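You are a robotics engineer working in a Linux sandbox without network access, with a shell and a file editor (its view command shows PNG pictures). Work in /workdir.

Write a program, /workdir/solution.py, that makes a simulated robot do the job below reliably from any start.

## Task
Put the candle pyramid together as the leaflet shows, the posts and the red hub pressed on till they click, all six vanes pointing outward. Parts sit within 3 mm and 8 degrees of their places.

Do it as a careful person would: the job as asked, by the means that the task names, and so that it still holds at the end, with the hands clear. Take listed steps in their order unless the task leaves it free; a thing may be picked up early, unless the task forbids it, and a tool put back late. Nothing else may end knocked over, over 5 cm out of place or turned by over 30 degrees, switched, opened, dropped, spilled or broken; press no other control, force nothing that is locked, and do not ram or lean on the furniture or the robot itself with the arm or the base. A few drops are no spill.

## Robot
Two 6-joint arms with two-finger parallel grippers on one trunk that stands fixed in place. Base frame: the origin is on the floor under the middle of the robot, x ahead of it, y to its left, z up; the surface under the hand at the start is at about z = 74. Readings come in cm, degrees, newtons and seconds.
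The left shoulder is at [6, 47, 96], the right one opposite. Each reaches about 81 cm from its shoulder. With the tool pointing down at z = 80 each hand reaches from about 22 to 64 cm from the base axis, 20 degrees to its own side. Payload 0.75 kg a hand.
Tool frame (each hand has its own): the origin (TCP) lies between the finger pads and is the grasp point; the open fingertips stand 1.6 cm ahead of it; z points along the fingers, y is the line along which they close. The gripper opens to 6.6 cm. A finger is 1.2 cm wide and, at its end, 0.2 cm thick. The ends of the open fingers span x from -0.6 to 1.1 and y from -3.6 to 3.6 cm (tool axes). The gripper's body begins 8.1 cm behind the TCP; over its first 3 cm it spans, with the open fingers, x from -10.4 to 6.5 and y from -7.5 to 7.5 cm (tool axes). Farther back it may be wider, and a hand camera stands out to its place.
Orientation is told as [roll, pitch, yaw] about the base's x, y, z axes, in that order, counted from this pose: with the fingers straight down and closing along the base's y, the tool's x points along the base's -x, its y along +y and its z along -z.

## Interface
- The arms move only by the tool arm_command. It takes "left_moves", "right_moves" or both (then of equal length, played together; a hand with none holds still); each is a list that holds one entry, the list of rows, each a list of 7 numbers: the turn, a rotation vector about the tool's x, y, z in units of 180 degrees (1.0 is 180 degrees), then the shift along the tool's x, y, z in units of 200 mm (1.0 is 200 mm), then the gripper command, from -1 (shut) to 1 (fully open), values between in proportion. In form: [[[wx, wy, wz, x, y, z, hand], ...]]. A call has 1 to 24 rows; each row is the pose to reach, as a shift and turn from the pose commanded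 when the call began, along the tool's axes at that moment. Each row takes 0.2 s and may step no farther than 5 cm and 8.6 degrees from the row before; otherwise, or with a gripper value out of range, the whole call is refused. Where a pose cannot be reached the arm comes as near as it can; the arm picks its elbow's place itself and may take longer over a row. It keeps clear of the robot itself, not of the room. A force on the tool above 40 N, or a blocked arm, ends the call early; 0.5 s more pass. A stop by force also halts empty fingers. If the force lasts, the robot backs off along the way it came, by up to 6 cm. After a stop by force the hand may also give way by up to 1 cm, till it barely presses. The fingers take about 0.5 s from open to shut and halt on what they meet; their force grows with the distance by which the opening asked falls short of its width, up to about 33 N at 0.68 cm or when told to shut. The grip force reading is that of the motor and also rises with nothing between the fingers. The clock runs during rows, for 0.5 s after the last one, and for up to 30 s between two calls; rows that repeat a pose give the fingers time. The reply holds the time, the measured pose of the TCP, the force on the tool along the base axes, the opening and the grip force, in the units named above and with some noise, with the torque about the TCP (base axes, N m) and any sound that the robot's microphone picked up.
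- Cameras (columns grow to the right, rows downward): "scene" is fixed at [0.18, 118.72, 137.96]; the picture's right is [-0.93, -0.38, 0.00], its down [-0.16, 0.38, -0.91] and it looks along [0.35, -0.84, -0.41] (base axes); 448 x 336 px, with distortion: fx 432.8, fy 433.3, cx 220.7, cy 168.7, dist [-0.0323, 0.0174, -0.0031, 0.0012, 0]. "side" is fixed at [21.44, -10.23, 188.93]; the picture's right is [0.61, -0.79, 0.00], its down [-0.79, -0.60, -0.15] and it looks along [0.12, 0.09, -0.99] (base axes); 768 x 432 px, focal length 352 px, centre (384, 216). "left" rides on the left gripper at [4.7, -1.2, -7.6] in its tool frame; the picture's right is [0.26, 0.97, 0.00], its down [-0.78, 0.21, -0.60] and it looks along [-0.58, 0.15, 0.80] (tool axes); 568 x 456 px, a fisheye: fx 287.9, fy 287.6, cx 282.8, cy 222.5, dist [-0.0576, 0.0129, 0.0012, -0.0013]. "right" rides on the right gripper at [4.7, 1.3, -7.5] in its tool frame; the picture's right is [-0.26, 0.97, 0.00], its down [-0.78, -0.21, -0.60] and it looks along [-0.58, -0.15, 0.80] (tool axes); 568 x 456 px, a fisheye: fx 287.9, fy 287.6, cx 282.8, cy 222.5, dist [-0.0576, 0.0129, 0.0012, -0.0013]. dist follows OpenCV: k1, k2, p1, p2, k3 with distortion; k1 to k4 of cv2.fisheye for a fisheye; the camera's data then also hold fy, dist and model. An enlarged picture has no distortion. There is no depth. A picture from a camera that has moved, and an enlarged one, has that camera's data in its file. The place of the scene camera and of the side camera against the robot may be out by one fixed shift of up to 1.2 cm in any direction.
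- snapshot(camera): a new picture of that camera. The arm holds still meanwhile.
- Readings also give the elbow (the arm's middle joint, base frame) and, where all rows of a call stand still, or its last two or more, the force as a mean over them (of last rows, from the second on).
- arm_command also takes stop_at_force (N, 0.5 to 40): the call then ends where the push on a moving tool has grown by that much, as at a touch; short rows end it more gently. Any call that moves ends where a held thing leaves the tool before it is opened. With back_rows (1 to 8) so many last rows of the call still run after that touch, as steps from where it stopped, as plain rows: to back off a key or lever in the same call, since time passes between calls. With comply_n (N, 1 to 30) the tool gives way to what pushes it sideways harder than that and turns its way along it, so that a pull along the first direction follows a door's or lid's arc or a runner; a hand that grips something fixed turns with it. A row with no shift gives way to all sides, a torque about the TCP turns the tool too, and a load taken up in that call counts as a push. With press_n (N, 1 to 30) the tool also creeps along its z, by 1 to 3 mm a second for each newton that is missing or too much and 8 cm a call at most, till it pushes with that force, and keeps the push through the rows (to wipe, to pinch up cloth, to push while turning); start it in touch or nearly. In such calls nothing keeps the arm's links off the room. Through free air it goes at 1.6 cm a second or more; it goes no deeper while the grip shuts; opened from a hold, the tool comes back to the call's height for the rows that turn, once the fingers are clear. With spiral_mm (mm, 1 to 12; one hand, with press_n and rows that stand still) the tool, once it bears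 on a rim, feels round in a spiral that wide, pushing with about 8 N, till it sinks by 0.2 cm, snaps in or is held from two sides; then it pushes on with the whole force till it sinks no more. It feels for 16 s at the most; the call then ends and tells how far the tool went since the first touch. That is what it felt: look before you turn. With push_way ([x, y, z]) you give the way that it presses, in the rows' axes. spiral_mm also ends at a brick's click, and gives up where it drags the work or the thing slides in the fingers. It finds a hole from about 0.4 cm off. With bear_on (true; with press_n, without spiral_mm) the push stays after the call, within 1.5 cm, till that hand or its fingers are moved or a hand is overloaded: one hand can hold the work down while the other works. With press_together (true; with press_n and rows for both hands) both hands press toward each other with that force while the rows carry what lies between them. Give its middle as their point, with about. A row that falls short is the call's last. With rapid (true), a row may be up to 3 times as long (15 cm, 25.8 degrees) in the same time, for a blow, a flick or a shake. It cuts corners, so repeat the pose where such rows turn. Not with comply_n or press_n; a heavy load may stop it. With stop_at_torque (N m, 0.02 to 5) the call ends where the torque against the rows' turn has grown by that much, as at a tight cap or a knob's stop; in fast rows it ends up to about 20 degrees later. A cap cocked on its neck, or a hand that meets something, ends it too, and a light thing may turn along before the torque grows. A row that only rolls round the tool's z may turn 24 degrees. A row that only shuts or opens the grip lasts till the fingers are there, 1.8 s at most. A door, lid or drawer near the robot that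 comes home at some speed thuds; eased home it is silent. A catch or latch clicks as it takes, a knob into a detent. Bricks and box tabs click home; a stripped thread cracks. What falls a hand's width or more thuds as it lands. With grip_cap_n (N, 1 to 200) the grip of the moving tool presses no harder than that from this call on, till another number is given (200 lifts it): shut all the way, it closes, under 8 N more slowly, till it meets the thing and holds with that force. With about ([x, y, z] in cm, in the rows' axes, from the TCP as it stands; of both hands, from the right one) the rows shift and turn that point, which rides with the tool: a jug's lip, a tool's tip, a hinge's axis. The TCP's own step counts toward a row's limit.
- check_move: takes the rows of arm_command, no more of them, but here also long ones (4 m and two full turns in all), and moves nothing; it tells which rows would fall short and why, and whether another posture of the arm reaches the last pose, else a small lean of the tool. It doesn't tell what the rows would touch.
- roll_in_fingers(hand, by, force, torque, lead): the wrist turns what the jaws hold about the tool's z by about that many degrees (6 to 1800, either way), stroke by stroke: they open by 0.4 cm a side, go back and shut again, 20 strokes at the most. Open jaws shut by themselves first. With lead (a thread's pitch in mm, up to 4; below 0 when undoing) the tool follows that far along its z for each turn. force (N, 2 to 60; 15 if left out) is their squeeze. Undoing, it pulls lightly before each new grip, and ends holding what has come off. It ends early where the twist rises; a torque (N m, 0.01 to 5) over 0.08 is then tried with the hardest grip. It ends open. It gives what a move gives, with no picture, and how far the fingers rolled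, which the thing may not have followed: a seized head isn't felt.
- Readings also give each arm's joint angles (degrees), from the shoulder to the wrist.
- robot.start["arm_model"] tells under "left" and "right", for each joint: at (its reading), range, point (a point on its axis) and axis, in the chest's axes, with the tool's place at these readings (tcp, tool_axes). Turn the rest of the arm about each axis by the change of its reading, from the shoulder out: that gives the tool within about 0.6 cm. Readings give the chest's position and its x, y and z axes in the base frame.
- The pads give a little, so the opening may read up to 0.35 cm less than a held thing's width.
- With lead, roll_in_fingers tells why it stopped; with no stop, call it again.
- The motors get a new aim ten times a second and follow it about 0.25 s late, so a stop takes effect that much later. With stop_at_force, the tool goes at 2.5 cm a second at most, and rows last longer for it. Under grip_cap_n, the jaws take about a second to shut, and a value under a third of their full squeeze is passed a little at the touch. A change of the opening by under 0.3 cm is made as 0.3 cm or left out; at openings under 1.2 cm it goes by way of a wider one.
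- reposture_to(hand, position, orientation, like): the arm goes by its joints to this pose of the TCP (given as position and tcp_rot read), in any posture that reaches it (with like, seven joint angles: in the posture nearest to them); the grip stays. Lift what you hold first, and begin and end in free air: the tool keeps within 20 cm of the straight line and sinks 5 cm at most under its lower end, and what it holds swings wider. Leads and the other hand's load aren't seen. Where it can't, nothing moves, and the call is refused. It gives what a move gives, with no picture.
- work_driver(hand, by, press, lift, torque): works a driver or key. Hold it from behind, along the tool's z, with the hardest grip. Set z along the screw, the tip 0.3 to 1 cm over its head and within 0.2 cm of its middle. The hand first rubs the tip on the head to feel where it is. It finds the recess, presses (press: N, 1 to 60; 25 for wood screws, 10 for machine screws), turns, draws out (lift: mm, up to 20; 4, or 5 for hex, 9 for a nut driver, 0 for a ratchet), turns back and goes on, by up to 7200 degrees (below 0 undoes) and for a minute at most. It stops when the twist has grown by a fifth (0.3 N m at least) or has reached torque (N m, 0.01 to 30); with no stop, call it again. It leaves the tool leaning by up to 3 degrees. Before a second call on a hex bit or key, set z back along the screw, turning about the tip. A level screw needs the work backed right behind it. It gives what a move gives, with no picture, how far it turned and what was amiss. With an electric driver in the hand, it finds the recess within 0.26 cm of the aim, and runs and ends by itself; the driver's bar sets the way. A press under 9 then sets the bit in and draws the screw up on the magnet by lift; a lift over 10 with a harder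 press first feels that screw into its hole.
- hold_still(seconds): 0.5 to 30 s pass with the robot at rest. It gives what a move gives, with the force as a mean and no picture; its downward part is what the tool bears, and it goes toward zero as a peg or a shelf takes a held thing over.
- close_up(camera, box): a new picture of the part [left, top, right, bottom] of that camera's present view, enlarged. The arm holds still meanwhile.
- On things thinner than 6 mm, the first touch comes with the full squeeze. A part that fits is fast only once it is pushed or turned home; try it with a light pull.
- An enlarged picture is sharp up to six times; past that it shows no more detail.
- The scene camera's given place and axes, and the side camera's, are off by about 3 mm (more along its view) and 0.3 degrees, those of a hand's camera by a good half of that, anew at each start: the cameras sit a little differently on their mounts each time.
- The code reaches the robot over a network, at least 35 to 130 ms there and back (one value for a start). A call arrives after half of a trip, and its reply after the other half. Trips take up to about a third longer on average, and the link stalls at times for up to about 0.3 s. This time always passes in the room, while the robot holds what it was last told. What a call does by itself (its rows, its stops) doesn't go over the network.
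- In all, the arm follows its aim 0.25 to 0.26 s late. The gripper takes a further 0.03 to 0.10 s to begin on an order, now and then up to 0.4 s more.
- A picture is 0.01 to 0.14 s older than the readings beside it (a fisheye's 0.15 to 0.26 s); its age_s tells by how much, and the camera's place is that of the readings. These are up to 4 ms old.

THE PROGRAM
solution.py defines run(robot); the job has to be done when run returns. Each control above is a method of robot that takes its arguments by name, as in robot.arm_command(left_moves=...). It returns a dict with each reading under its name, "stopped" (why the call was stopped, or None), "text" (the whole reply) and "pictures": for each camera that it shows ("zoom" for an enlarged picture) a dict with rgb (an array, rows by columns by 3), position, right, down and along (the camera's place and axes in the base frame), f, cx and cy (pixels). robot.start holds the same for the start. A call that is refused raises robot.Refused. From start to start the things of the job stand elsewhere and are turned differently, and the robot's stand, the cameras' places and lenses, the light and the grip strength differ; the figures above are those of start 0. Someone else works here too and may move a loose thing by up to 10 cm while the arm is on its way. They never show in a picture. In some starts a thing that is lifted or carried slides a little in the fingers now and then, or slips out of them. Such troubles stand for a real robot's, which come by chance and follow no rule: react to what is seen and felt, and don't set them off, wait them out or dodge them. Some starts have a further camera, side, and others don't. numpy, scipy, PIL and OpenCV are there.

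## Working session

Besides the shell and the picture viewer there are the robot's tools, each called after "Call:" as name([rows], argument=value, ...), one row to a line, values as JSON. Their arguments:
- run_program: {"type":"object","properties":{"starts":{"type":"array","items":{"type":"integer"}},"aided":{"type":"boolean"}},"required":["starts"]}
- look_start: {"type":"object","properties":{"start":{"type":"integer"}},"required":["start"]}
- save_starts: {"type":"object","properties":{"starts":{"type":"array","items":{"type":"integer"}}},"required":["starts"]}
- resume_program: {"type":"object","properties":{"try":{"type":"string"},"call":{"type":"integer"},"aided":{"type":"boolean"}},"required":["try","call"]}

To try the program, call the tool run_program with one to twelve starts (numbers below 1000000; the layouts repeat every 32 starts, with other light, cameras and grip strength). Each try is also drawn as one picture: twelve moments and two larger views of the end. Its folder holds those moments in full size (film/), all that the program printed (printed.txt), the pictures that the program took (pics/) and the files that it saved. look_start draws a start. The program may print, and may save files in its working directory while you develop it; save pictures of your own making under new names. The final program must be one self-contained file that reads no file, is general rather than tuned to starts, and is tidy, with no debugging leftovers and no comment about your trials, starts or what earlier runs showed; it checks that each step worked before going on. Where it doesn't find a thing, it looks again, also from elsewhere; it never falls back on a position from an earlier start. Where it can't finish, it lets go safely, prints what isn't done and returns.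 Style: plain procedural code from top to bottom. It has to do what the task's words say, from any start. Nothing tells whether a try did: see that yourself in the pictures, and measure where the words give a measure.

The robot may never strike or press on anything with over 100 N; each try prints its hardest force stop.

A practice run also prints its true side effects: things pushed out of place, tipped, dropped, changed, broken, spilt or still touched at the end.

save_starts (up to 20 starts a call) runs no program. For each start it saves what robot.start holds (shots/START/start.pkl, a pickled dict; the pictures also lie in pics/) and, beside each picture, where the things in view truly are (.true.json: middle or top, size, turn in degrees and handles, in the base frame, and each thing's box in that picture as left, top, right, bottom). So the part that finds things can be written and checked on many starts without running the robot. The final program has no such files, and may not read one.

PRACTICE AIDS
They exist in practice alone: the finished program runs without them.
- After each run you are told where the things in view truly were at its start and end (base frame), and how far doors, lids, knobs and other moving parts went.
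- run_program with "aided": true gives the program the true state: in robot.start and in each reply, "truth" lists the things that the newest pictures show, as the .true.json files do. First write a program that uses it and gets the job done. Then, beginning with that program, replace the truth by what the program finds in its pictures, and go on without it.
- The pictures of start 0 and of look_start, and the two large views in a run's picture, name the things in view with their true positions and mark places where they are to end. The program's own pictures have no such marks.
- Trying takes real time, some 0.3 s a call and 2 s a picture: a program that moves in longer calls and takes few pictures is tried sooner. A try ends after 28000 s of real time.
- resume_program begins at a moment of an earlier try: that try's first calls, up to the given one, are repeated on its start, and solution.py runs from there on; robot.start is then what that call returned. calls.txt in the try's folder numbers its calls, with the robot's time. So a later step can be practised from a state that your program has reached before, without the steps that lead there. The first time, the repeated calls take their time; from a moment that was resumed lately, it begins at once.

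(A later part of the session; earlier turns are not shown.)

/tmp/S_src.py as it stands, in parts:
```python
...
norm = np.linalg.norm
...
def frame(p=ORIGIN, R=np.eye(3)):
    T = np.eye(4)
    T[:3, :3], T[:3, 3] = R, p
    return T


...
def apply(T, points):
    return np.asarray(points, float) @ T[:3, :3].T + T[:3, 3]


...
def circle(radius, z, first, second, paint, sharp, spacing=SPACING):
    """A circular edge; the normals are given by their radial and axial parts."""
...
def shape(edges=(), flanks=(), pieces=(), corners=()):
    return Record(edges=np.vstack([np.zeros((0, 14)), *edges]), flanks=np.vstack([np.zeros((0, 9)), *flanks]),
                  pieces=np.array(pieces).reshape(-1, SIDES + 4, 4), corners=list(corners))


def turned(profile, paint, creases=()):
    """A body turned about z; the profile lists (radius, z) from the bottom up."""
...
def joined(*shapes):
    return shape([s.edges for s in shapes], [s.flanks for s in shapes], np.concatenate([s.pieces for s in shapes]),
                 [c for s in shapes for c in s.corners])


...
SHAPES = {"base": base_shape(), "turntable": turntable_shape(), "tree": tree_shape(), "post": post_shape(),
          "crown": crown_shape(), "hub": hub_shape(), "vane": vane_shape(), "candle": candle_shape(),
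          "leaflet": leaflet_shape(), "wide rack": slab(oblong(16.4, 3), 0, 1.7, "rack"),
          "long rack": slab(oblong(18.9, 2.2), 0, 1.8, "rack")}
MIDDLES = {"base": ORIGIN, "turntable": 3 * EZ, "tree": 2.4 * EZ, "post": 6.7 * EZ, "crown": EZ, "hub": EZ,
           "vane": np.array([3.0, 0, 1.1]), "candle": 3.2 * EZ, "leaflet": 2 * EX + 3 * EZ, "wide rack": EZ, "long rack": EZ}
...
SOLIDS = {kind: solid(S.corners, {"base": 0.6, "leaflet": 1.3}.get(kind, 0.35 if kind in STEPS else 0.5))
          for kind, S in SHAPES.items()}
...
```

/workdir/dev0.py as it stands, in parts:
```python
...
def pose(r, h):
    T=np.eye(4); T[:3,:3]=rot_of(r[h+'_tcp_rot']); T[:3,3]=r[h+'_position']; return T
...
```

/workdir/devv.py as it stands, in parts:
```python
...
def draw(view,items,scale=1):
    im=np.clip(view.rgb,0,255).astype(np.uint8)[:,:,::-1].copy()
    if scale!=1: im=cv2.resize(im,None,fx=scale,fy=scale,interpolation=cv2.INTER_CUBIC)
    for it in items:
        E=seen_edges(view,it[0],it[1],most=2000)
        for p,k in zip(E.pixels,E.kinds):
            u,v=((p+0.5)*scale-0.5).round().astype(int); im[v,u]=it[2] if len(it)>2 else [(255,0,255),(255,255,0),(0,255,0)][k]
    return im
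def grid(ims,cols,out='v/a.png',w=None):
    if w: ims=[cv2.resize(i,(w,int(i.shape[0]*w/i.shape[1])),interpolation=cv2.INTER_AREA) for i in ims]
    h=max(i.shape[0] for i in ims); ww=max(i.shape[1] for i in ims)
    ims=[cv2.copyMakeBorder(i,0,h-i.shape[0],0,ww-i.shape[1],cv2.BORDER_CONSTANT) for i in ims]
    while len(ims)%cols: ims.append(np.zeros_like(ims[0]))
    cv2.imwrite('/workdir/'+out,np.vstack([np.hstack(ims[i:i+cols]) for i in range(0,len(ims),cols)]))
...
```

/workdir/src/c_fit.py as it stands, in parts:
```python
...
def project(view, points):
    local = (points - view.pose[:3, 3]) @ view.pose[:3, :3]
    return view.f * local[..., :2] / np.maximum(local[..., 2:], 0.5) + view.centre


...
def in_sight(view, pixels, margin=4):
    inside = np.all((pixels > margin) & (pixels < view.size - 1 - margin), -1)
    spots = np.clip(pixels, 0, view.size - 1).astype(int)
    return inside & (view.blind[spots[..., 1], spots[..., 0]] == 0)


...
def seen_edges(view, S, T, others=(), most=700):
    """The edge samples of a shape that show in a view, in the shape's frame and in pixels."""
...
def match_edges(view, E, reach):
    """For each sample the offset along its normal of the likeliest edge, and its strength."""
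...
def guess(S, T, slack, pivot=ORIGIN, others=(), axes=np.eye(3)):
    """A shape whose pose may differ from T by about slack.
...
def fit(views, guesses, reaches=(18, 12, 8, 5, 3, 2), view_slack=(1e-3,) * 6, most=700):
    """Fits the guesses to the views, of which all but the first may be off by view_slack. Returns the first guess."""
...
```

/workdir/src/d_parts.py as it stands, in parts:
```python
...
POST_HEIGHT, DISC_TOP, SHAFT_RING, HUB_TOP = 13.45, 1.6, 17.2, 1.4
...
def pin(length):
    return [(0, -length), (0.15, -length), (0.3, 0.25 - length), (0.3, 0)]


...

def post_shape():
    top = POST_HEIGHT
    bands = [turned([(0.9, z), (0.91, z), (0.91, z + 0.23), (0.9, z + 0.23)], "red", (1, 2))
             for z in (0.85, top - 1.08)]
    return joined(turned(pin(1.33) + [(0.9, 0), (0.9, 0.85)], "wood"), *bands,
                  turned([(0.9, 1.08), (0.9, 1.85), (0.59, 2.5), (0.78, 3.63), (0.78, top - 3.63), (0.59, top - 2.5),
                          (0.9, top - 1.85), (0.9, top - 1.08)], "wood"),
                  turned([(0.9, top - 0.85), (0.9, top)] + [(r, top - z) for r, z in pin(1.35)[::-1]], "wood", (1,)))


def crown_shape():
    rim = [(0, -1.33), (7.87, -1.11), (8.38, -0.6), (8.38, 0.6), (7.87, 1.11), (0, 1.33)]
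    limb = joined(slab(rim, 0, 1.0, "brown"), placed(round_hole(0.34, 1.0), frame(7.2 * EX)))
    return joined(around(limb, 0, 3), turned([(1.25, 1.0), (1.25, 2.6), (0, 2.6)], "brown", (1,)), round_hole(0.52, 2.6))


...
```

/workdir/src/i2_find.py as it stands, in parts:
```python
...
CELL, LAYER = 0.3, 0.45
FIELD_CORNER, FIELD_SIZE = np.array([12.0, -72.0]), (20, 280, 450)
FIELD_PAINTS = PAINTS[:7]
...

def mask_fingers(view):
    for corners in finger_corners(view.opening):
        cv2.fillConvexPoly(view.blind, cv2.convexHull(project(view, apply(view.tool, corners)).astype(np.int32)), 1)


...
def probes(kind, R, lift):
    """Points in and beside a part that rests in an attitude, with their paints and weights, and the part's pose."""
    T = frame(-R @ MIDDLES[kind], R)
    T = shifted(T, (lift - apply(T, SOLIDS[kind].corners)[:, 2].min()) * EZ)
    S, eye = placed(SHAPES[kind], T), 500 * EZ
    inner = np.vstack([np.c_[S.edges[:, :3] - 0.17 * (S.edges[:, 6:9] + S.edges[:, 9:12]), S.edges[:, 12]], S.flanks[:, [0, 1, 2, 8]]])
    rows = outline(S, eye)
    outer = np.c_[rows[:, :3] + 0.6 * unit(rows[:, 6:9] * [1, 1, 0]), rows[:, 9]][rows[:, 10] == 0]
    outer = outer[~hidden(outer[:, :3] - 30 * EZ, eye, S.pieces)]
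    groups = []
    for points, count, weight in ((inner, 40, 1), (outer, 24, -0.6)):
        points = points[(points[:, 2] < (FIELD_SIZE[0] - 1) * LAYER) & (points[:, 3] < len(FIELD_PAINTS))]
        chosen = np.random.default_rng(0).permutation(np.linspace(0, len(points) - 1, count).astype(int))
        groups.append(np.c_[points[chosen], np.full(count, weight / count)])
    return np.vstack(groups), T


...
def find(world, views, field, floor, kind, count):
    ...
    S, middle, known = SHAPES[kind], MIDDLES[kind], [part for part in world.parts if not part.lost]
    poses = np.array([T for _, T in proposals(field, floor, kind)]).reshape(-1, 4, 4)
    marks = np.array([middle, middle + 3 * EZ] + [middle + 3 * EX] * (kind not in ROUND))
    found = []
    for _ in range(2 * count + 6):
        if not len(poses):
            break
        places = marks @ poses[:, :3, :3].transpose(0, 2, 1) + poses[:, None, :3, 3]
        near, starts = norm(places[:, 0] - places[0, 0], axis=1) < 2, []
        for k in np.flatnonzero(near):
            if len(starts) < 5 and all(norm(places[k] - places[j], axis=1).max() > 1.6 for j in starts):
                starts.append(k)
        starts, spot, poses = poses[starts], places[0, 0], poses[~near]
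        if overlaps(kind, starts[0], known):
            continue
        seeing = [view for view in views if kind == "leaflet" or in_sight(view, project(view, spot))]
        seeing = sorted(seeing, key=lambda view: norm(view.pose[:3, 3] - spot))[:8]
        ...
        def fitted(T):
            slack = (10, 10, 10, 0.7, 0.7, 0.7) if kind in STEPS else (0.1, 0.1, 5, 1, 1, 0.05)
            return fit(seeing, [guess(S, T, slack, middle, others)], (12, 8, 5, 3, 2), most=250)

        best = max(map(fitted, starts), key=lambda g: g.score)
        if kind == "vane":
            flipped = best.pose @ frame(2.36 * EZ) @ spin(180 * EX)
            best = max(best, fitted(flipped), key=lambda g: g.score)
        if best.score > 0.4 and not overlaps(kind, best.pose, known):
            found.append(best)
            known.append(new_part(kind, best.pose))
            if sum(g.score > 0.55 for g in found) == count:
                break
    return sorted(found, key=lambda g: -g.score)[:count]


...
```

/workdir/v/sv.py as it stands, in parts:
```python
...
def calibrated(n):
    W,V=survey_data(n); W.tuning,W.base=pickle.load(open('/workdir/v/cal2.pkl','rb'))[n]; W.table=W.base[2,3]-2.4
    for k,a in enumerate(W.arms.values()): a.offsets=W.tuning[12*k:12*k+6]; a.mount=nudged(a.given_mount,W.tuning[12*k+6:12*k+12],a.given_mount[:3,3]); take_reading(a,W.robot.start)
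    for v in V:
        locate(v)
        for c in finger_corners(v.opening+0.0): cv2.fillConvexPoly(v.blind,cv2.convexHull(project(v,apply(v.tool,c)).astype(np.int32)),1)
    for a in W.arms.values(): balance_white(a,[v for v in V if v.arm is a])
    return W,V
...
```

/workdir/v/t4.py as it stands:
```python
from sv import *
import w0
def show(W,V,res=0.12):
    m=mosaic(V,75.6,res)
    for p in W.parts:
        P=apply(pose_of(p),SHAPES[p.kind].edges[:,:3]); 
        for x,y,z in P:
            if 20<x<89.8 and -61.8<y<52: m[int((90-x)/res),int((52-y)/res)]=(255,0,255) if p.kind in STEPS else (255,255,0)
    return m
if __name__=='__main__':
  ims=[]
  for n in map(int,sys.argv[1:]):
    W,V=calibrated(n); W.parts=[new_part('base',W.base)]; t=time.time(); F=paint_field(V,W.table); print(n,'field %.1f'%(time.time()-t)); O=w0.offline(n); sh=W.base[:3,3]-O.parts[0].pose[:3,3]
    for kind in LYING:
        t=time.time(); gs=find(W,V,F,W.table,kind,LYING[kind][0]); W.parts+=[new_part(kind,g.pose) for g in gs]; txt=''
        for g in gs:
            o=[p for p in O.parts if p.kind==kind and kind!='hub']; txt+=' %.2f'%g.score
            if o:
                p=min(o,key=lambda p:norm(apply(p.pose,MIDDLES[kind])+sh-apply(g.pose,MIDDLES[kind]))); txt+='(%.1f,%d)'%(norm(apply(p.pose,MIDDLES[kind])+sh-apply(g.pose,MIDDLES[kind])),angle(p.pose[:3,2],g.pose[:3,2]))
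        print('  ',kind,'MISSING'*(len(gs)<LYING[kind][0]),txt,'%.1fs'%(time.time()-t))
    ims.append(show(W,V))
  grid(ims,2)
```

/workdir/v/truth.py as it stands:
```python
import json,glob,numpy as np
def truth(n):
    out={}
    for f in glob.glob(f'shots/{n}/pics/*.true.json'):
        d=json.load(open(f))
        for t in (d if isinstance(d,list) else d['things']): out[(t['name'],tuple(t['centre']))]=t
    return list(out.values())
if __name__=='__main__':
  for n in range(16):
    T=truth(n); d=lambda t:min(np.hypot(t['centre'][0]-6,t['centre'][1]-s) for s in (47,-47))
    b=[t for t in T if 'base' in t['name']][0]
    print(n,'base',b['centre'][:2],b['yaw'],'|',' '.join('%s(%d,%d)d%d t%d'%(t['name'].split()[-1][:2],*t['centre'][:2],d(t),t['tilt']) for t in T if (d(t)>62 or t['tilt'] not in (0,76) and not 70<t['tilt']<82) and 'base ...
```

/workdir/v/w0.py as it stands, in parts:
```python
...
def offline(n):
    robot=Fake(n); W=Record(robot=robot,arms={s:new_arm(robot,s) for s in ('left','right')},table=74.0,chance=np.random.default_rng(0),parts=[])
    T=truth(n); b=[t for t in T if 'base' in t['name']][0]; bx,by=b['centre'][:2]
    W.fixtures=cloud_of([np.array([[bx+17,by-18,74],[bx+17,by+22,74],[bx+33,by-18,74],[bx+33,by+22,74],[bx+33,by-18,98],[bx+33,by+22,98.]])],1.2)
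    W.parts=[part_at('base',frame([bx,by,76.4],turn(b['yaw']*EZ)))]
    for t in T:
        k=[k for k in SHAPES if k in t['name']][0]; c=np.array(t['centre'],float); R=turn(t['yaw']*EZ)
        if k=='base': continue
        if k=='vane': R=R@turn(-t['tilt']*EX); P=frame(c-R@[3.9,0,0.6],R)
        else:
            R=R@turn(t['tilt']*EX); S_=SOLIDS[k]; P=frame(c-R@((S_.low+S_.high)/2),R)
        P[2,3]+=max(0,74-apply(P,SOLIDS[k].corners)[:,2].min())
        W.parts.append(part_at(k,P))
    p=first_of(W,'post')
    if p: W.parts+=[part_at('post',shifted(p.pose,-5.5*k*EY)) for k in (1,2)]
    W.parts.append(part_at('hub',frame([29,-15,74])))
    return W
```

View /workdir/v/a.png

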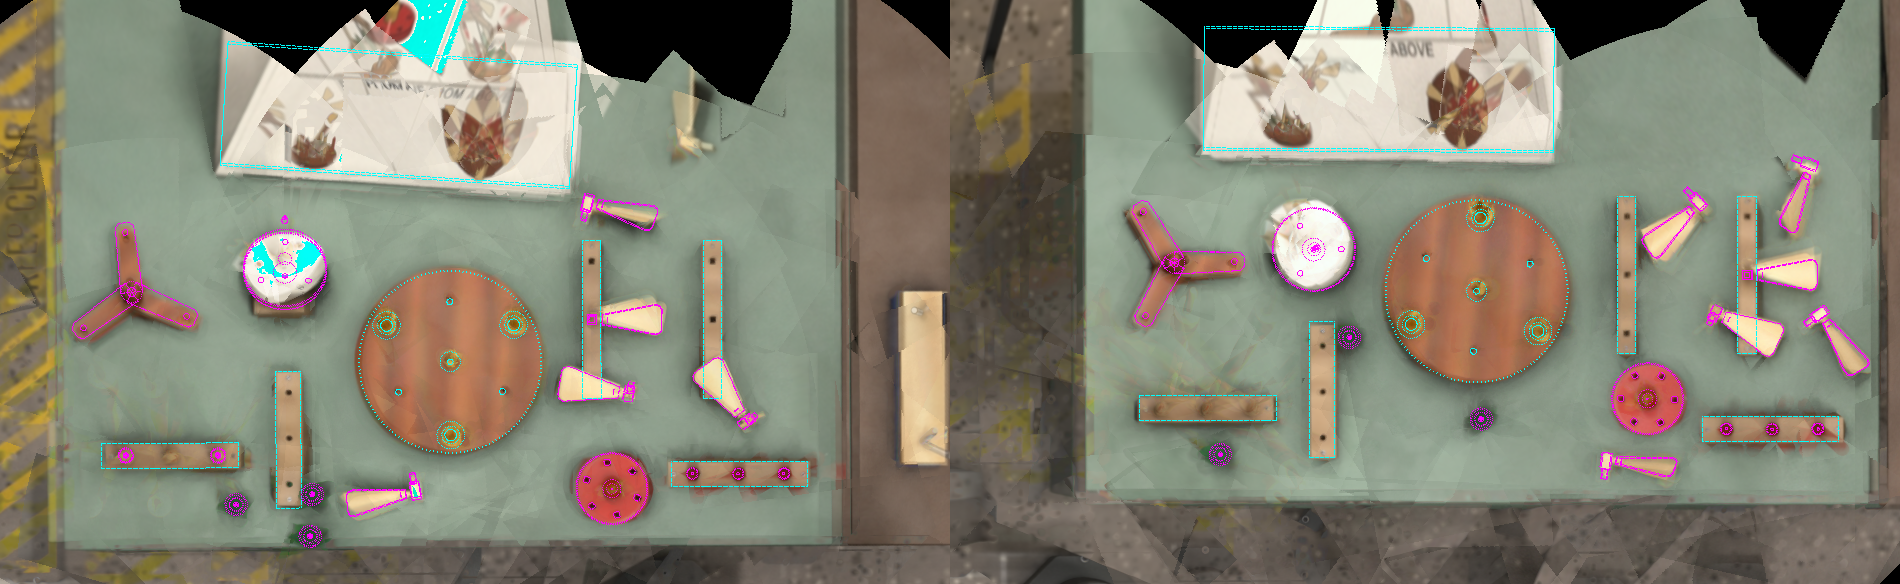

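```bash
cd /workdir; cat > /tmp/a.py <<'E'
from sv import *
ims=[]
for n,(x,y) in ((3,(41,21.3)),(1,(35.6,31.4))):
    W,V=calibrated(n); T=frame([x,y,75.7]); spot=apply(T,MIDDLES['post'])
    vs=sorted([v for v in V if in_sight(v,project(v,spot))],key=lambda v:norm(v.pose[:3,3]-spot))[:8]
    g=fit(vs,[guess(SHAPES['post'],T,(10,10,10,.7,.7,.7),MIDDLES['post'])],(12,8,5,3,2),most=250); print(g.score,g.pose[:3,3],g.pose[:3,2],len(vs))
    for v in vs[:5]:
        im=draw(v,[],2); E=seen_edges(v,SHAPES['post'],g.pose,most=250); o,s=match_edges(v,E,2)
        for p,oo,ss in zip(E.pixels,o,s): cv2.circle(im,tuple((2*p+0.5).round().astype(int)),1,(0,255,0) if min(1.6*ss,1)*np.exp(-(oo/2)**2)>0.4 else (255,0,255),-1)
        ims.append(cv2.getRectSubPix(im,(380,440),tuple(2*project(v,spot))))
grid(ims,5)
E
./py /tmp/a.py
```

```text
0.43000491011413355 [41.02 21.21 75.69] [-0.01  0.    1.  ] 8
0.3845191764613501 [35.26 31.32 75.61] [0.01 0.   1.  ] 8
```

View /workdir/v/a.png

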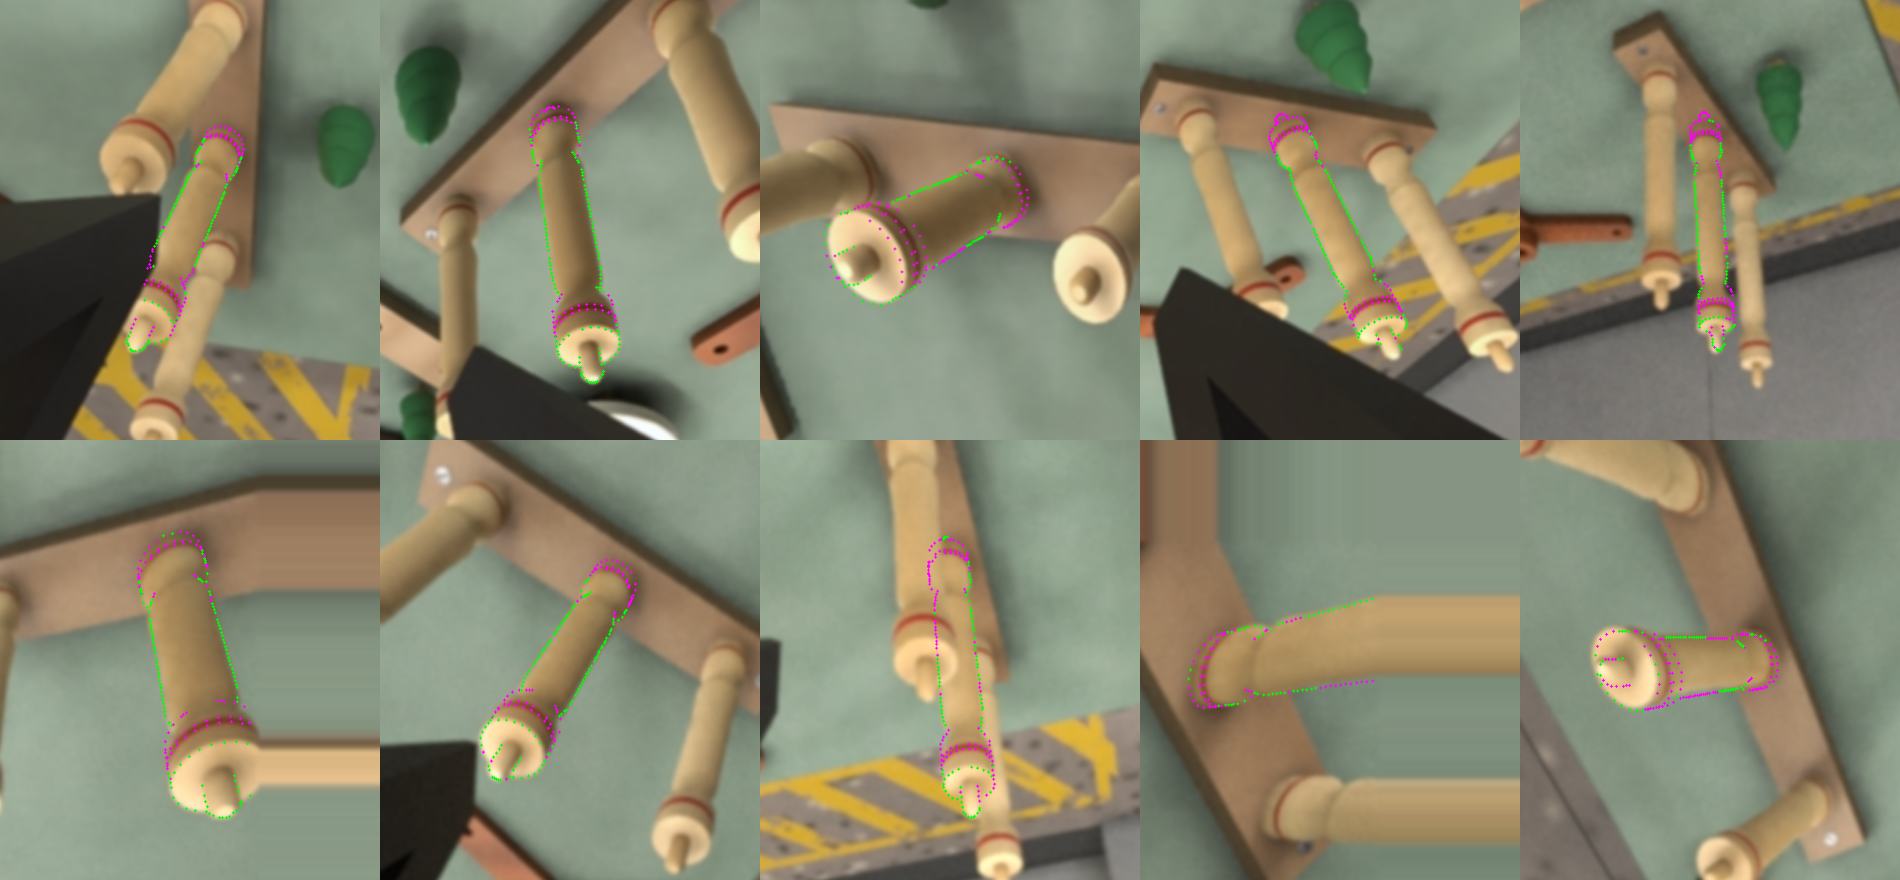

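```bash
cd /workdir; python3 - <<'E'
s=open('src/d_parts.py').read()
a=s.index('def post_shape'); b=s.index('def crown_shape')
s=s[:a]+'''def post_shape():
    half = pin(1.34) + [(0.9, 0), (0.9, 1.85), (0.59, 2.5), (0.78, 3.63)]
    bands = [circle(0.92, z + 0.115 * side, (1, 0), (0, side), "red", 2) for z in (0.965, POST_HEIGHT - 0.965) for side in (-1, 1)]
    return joined(turned(half + [(r, POST_HEIGHT - z) for r, z in half[::-1]], "wood", (4, 11)), shape(bands))


'''+s[b:]
open('src/d_parts.py','w').write(s)
s=open('src/i2_find.py').read()
s=s.replace("near, starts = norm(places[:, 0] - places[0, 0], axis=1) < 2, []","near, starts = norm((places[:, 0] - places[0, 0])[:, :2], axis=1) < 2, []")
s=s.replace("if best.score > 0.4 and not","if best.score > LEAST_SCORE.get(kind, 0.42) and not").replace("if sum(g.score > 0.55 for g in found) == count:","if sum(g.score > LEAST_SCORE.get(kind, 0.42) + 0.05 for g in found) == count:")
s=s.replace("\n\ndef mask_fingers",'LEAST_SCORE = {"vane": 0.57, "post": 0.36, "wide rack": 0.35, "long rack": 0.35}\n\n\ndef mask_fingers',1).replace("}\nLEAST","}\nLEAST")
s=s.replace("points = points[(points[:, 2] < (FIELD_SIZE[0] - 1) * LAYER) & (points[:, 3] < len(FIELD_PAINTS))]","points = points[(points[:, 2] < (FIELD_SIZE[0] - 1) * LAYER) & (points[:, 3] < len(FIELD_PAINTS))]")
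s=s.replace("    inner = np.vstack([np.c_[S.edges[:, :3] - 0.17 * (S.edges[:, 6:9] + S.edges[:, 9:12]), S.edges[:, 12]], S.flanks[:, [0, 1, 2, 8]]])","    edges = S.edges[S.edges[:, 13] < 2]\n    inner = np.vstack([np.c_[edges[:, :3] - 0.17 * (edges[:, 6:9] + edges[:, 9:12]), edges[:, 12]], S.flanks[:, [0, 1, 2, 8]]])")
open('src/i2_find.py','w').write(s)
s=open('v/w0.py').read()
s=s.replace("P[2,3]+=max(0,74-apply(P,SOLIDS[k].corners)[:,2].min())","P[2,3]+=max(0,74-apply(P,SOLIDS[k].corners)[:,2].min())-0.35*(k=='candle')")
open('v/w0.py','w').write(s)
E
(./py v/t4.py 0 1 2 3 > /tmp/o1.txt &  ./py v/t4.py 4 5 6 7 > /tmp/o2.txt; wait); cat /tmp/o1.txt /tmp/o2.txt | grep -v leaflet
```

```text
0 field 3.7
   wide rack   0.65 0.54 0.51 1.0s
   long rack   0.65 0.47 0.9s
   turntable   0.65(0.2,0) 0.6s
   tree   0.64(0.3,0) 0.59(0.2,0) 0.58(0.4,0) 1.4s
   post MISSING  0.58(0.4,0) 0.36(1.8,1) 5.4s
   crown   0.81(0.4,0) 0.9s
   hub   0.64 0.4s
   vane   0.82(0.4,1) 0.81(0.3,2) 0.80(0.1,3) 0.79(0.4,2) 0.75(0.3,2) 0.72(0.2,1) 5.2s
   candle   0.80(0.6,0) 0.66(1.2,1) 0.60(11.0,89) 1.1s
1 field 3.0
   wide rack   0.61 0.50 0.46 0.8s
   long rack   0.59 0.45 1.5s
   turntable   0.63(3.6,38) 0.7s
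   tree   0.66(0.3,0) 0.66(0.3,0) 0.66(0.3,0) 1.3s
   post MISSING  5.1s
   crown   0.81(0.4,0) 0.8s
   hub   0.73 0.6s
   vane   0.85(0.1,3) 0.83(0.1,1) 0.80(0.1,3) 0.77(0.4,1) 0.74(0.5,2) 0.72(0.5,2) 10.7s
   candle   0.81(0.5,0) 0.80(0.5,0) 0.61(1.9,0) 1.4s
2 field 2.8
   wide rack   0.65 0.58 0.55 1.0s
   long rack   0.79 0.45 0.6s
   turntable   0.65(0.2,0) 0.7s
   tree   0.66(0.3,0) 0.65(0.2,0) 0.64(0.3,0) 1.5s
   post   0.46(0.4,1) 0.45(1.4,1) 0.42(94.0,88) 3.9s
   crown   0.79(0.2,0) 0.8s
   hub   0.74 0.6s
   vane   0.85(1.3,65) 0.82(0.4,1) 0.81(0.1,2) 0.80(0.4,1) 0.71(0.5,2) 0.67(0.2,2) 5.6s
   candle   0.89(0.6,0) 0.87(0.6,0) 0.71(11.0,92) 0.6s
3 field 2.6
   wide rack   0.61 0.59 0.49 1.0s
   long rack   0.75 0.64 1.2s
   turntable   0.54(0.1,1) 0.7s
   tree   0.69(0.1,0) 0.66(0.0,0) 0.55(0.1,0) 1.2s
   post   0.37(83.3,76) 0.37(0.2,3) 0.36(1.3,2) 5.7s
   crown   0.79(0.2,0) 0.6s
   hub   0.75 0.5s
   vane   0.80(0.4,1) 0.80(0.1,2) 0.79(0.7,1) 0.79(0.1,2) 0.73(0.4,1) 0.69(1.0,2) 6.1s
   candle   0.88(0.4,0) 0.87(0.5,0) 0.85(0.5,1) 0.7s
4 field 3.6
   wide rack   0.64 0.62 0.49 0.7s
   long rack   0.64 0.63 0.7s
   turntable   0.60(0.3,0) 0.7s
   tree   0.66(0.3,1) 0.58(0.2,0) 0.56(0.2,0) 1.1s
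   post   0.60(0.5,0) 0.45(91.5,86) 0.38(1.4,1) 4.4s
   crown   0.81(0.5,0) 0.9s
   hub   0.73 0.6s
   vane   0.84(0.3,1) 0.84(0.1,3) 0.83(0.3,2) 0.83(0.2,2) 0.82(0.4,2) 0.77(0.5,1) 6.0s
   candle   0.80(0.6,0) 0.75(0.6,0) 0.49(2.9,96) 0.8s
5 field 2.9
   wide rack   0.65 0.59 0.57 1.0s
   long rack   0.69 0.59 0.9s
   turntable   0.75(0.1,0) 0.7s
   tree   0.80(0.1,144) 0.69(0.1,0) 0.66(0.1,0) 1.2s
   post MISSING  0.39(1.9,2) 5.4s
   crown   0.81(0.2,0) 0.9s
   hub   0.72 0.6s
   vane   0.86(0.1,2) 0.85(0.4,1) 0.84(0.1,2) 0.83(0.4,1) 0.82(0.2,4) 0.81(0.4,1) 5.1s
   candle   0.91(0.4,0) 0.86(0.4,0) 0.67(2.1,1) 0.3s
6 field 2.7
   wide rack   0.63 0.63 0.60 0.9s
   long rack   0.78 0.54 0.7s
   turntable   0.62(0.2,0) 0.7s
   tree   0.68(0.2,0) 0.64(0.1,0) 0.64(0.2,0) 1.1s
   post   0.59(0.3,0) 0.52(0.3,0) 0.40(1.1,5) 3.2s
   crown   0.80(0.3,0) 0.9s
   hub   0.74 0.6s
   vane   0.84(0.5,1) 0.83(0.2,3) 0.80(0.6,2) 0.78(0.2,3) 0.78(0.7,1) 0.75(1.0,1) 7.0s
   candle   0.92(0.5,0) 0.90(0.5,1) 0.86(0.5,0) 0.3s
7 field 3.1
   wide rack   0.68 0.61 0.52 1.0s
   long rack   0.74 0.63 0.7s
   turntable   0.48(3.8,42) 0.6s
   tree   0.72(0.1,0) 0.56(0.3,1) 0.54(0.2,0) 1.3s
   post   0.42(1.4,0) 0.41(91.6,88) 0.37(83.6,91) 4.9s
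   crown   0.76(1.0,178) 0.7s
   hub   0.76 0.5s
   vane   0.83(0.5,2) 0.82(0.2,3) 0.80(0.2,2) 0.80(0.2,3) 0.76(0.7,1) 0.65(0.8,0) 5.9s
   candle   0.81(0.6,0) 0.69(1.4,0) 0.67(11.3,90) 0.5s
```

```bash
cd /workdir && ls -la . src v && wc -l src/*.py && cat build.py py
```

```text
.:
total 148
drwxr-xr-x  9 agent agent  4096 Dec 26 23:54 .
drwxr-xr-x 22 root  root   4096 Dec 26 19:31 ..
drwxr-xr-x  2 agent agent  4096 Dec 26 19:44 __pycache__
-rw-r--r--  1 agent agent   594 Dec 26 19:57 build.py
-rw-r--r--  1 agent agent  2182 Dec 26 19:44 dev0.py
-rw-r--r--  1 agent agent  3309 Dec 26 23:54 devv.py
drwxr-xr-x  2 agent agent  4096 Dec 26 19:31 pics
-rwxr-xr-x  1 agent agent   127 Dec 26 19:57 py
drwxr-xr-x 41 agent agent  4096 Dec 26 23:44 runs
drwxr-xr-x 18 agent agent  4096 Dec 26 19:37 shots
-rw-r--r--  1 agent agent 94020 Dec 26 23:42 solution.py
drwxr-xr-x  3 agent agent  4096 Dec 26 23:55 src
drwxr-xr-x  3 agent agent  4096 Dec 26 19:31 start0
drwxr-xr-x  4 agent agent  4096 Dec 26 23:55 v

src:
total 136
drwxr-xr-x 3 agent agent  4096 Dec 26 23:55 .
drwxr-xr-x 9 agent agent  4096 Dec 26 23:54 ..
drwxr-xr-x 2 agent agent  4096 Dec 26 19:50 __pycache__
-rw-r--r-- 1 agent agent  1298 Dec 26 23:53 a2_paint.py
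-rw-r--r-- 1 agent agent  5412 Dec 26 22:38 a_geom.py
-rw-r--r-- 1 agent agent  6945 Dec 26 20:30 b_shape.py
-rw-r--r-- 1 agent agent  9118 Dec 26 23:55 c_fit.py
-rw-r--r-- 1 agent agent  5829 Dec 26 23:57 d_parts.py
-rw-r--r-- 1 agent agent 11557 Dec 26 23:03 e_move.py
-rw-r--r-- 1 agent agent  2333 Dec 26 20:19 f_calib.py
-rw-r--r-- 1 agent agent  6549 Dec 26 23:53 g_room.py
-rw-r--r-- 1 agent agent  6485 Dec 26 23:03 h2_ways.py
-rw-r--r-- 1 agent agent  5314 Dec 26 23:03 h_plan.py
-rw-r--r-- 1 agent agent  8106 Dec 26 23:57 i2_find.py
-rw-r--r-- 1 agent agent  4955 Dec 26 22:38 i_see.py
-rw-r--r-- 1 agent agent  3901 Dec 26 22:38 j_act.py
-rw-r--r-- 1 agent agent  3770 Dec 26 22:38 k_do.py
-rw-r--r-- 1 agent agent 10291 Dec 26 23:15 l_place.py
-rw-r--r-- 1 agent agent  2312 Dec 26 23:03 m_job.py
-rw-r--r-- 1 agent agent  3009 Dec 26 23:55 n_survey.py

v:
total 247576
drwxr-xr-x 4 agent agent     4096 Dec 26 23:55 .
drwxr-xr-x 9 agent agent     4096 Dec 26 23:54 ..
-rw-r--r-- 1 agent agent  2709970 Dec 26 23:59 a.png
-rw-r--r-- 1 agent agent  1476420 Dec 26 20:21 b.png
-rw-r--r-- 1 agent agent   663744 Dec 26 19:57 basefits.pkl
-rw-r--r-- 1 agent agent     1274 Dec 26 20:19 cal.pkl
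-rw-r--r-- 1 agent agent     1630 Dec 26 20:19 cal0.py
-rw-r--r-- 1 agent agent     3210 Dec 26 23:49 cal2.pkl
-rw-r--r-- 1 agent agent     1542 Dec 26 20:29 carve.py
-rw-r--r-- 1 agent agent      370 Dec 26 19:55 col.py
-rw-r--r-- 1 agent agent      224 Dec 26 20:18 d6.py
-rw-r--r-- 1 agent agent     4837 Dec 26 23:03 dev.py
-rw-r--r-- 1 agent agent      523 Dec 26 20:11 devlog.py
-rw-r--r-- 1 agent agent      294 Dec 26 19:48 dump.py
-rw-r--r-- 1 agent agent     2773 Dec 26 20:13 exp6.py
-rw-r--r-- 1 agent agent     1616 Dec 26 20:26 exp7.py
-rw-r--r-- 1 agent agent     8009 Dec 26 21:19 exp8.py
-rw-r--r-- 1 agent agent     1488 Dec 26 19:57 fitbase.py
-rw-r--r-- 1 agent agent     1272 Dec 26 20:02 fr.py
-rw-r--r-- 1 agent agent      701 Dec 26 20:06 fr2.py
-rw-r--r-- 1 agent agent      486 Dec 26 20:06 fr3.py
-rw-r--r-- 1 agent agent      870 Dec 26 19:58 kin1.py
-rw-r--r-- 1 agent agent     1747 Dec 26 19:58 kin2.py
-rw-r--r-- 1 agent agent    98315 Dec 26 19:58 kindata.pkl
drwxr-xr-x 2 agent agent     4096 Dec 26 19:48 l1
drwxr-xr-x 2 agent agent     4096 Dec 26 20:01 l3
-rw-r--r-- 1 agent agent 34960633 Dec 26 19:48 log1.pkl
-rw-r--r-- 1 agent agent 42793960 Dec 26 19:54 log2_418.pkl
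-rw-r--r-- 1 agent agent 42793849 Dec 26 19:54 log2_463.pkl
-rw-r--r-- 1 agent agent 42794070 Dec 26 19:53 log2_525.pkl
-rw-r--r-- 1 agent agent  9553423 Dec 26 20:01 log3.pkl
-rw-r--r-- 1 agent agent   267489 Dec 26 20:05 log4_3564.pkl
-rw-r--r-- 1 agent agent   267226 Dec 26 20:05 log4_3775.pkl
-rw-r--r-- 1 agent agent   205888 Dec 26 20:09 log5.pkl
-rw-r--r-- 1 agent agent 21972858 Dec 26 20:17 log6.pkl
-rw-r--r-- 1 agent agent 49074834 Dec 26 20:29 log7.pkl
-rw-r--r-- 1 agent agent      559 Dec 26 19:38 m1.py
-rw-r--r-- 1 agent agent      553 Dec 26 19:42 mont.py
-rw-r--r-- 1 agent agent     5449 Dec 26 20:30 parts.py
-rw-r--r-- 1 agent agent      961 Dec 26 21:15 run10.py
-rw-r--r-- 1 agent agent     1175 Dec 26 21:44 run11.py
-rw-r--r-- 1 agent agent     2025 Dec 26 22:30 run12.py
-rw-r--r-- 1 agent agent      304 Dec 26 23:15 run13.py
-rw-r--r-- 1 agent agent      761 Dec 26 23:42 run14.py
-rw-r--r-- 1 agent agent      581 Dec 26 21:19 run8.py
-rw-r--r-- 1 agent agent     1447 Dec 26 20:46 run9.py
-rw-r--r-- 1 agent agent  3674846 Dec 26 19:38 scenes.png
-rw-r--r-- 1 agent agent     1817 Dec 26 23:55 sv.py
-rw-r--r-- 1 agent agent     1225 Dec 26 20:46 t1.py
-rw-r--r-- 1 agent agent      545 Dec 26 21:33 t2.py
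-rw-r--r-- 1 agent agent     1238 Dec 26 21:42 t3.py
-rw-r--r-- 1 agent agent     1197 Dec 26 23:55 t4.py
-rw-r--r-- 1 agent agent      810 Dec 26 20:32 truth.py
-rw-r--r-- 1 agent agent     1358 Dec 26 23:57 w0.py
   33 src/a2_paint.py
  150 src/a_geom.py
  148 src/b_shape.py
  168 src/c_fit.py
  117 src/d_parts.py
  254 src/e_move.py
   45 src/f_calib.py
  150 src/g_room.py
  116 src/h2_ways.py
  112 src/h_plan.py
  144 src/i2_find.py
  108 src/i_see.py
   83 src/j_act.py
  105 src/k_do.py
  216 src/l_place.py
   53 src/m_job.py
   57 src/n_survey.py
 2059 total
import glob,sys
def source(upto='zzz'):
    fs=sorted(glob.glob('/workdir/src/*.py'),key=lambda f:f.split('/')[-1].split('_')[0])
    return ''.join(open(f).read() for f in fs if f.split('/')[-1]<upto)
def load(upto='zzz'):
    import types
    m=types.ModuleType('S'); src=source(upto); open('/tmp/S_src.py','w').write(src)
    exec(compile(src,'/tmp/S_src.py','exec'),m.__dict__); sys.modules['S']=m; return m
if __name__=='__main__':
    src=source()
    for f in sys.argv[1:]: src+='\n\n'+open(f).read()
    open('/workdir/solution.py','w').write(src); print(len(src.splitlines()),'lines')
#!/bin/bash
cd /workdir; OMP_NUM_THREADS=1 OPENBLAS_NUM_THREADS=1 PYTHONPATH=$PYTHONPATH:/workdir:/workdir/v exec python3 "$@"
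```

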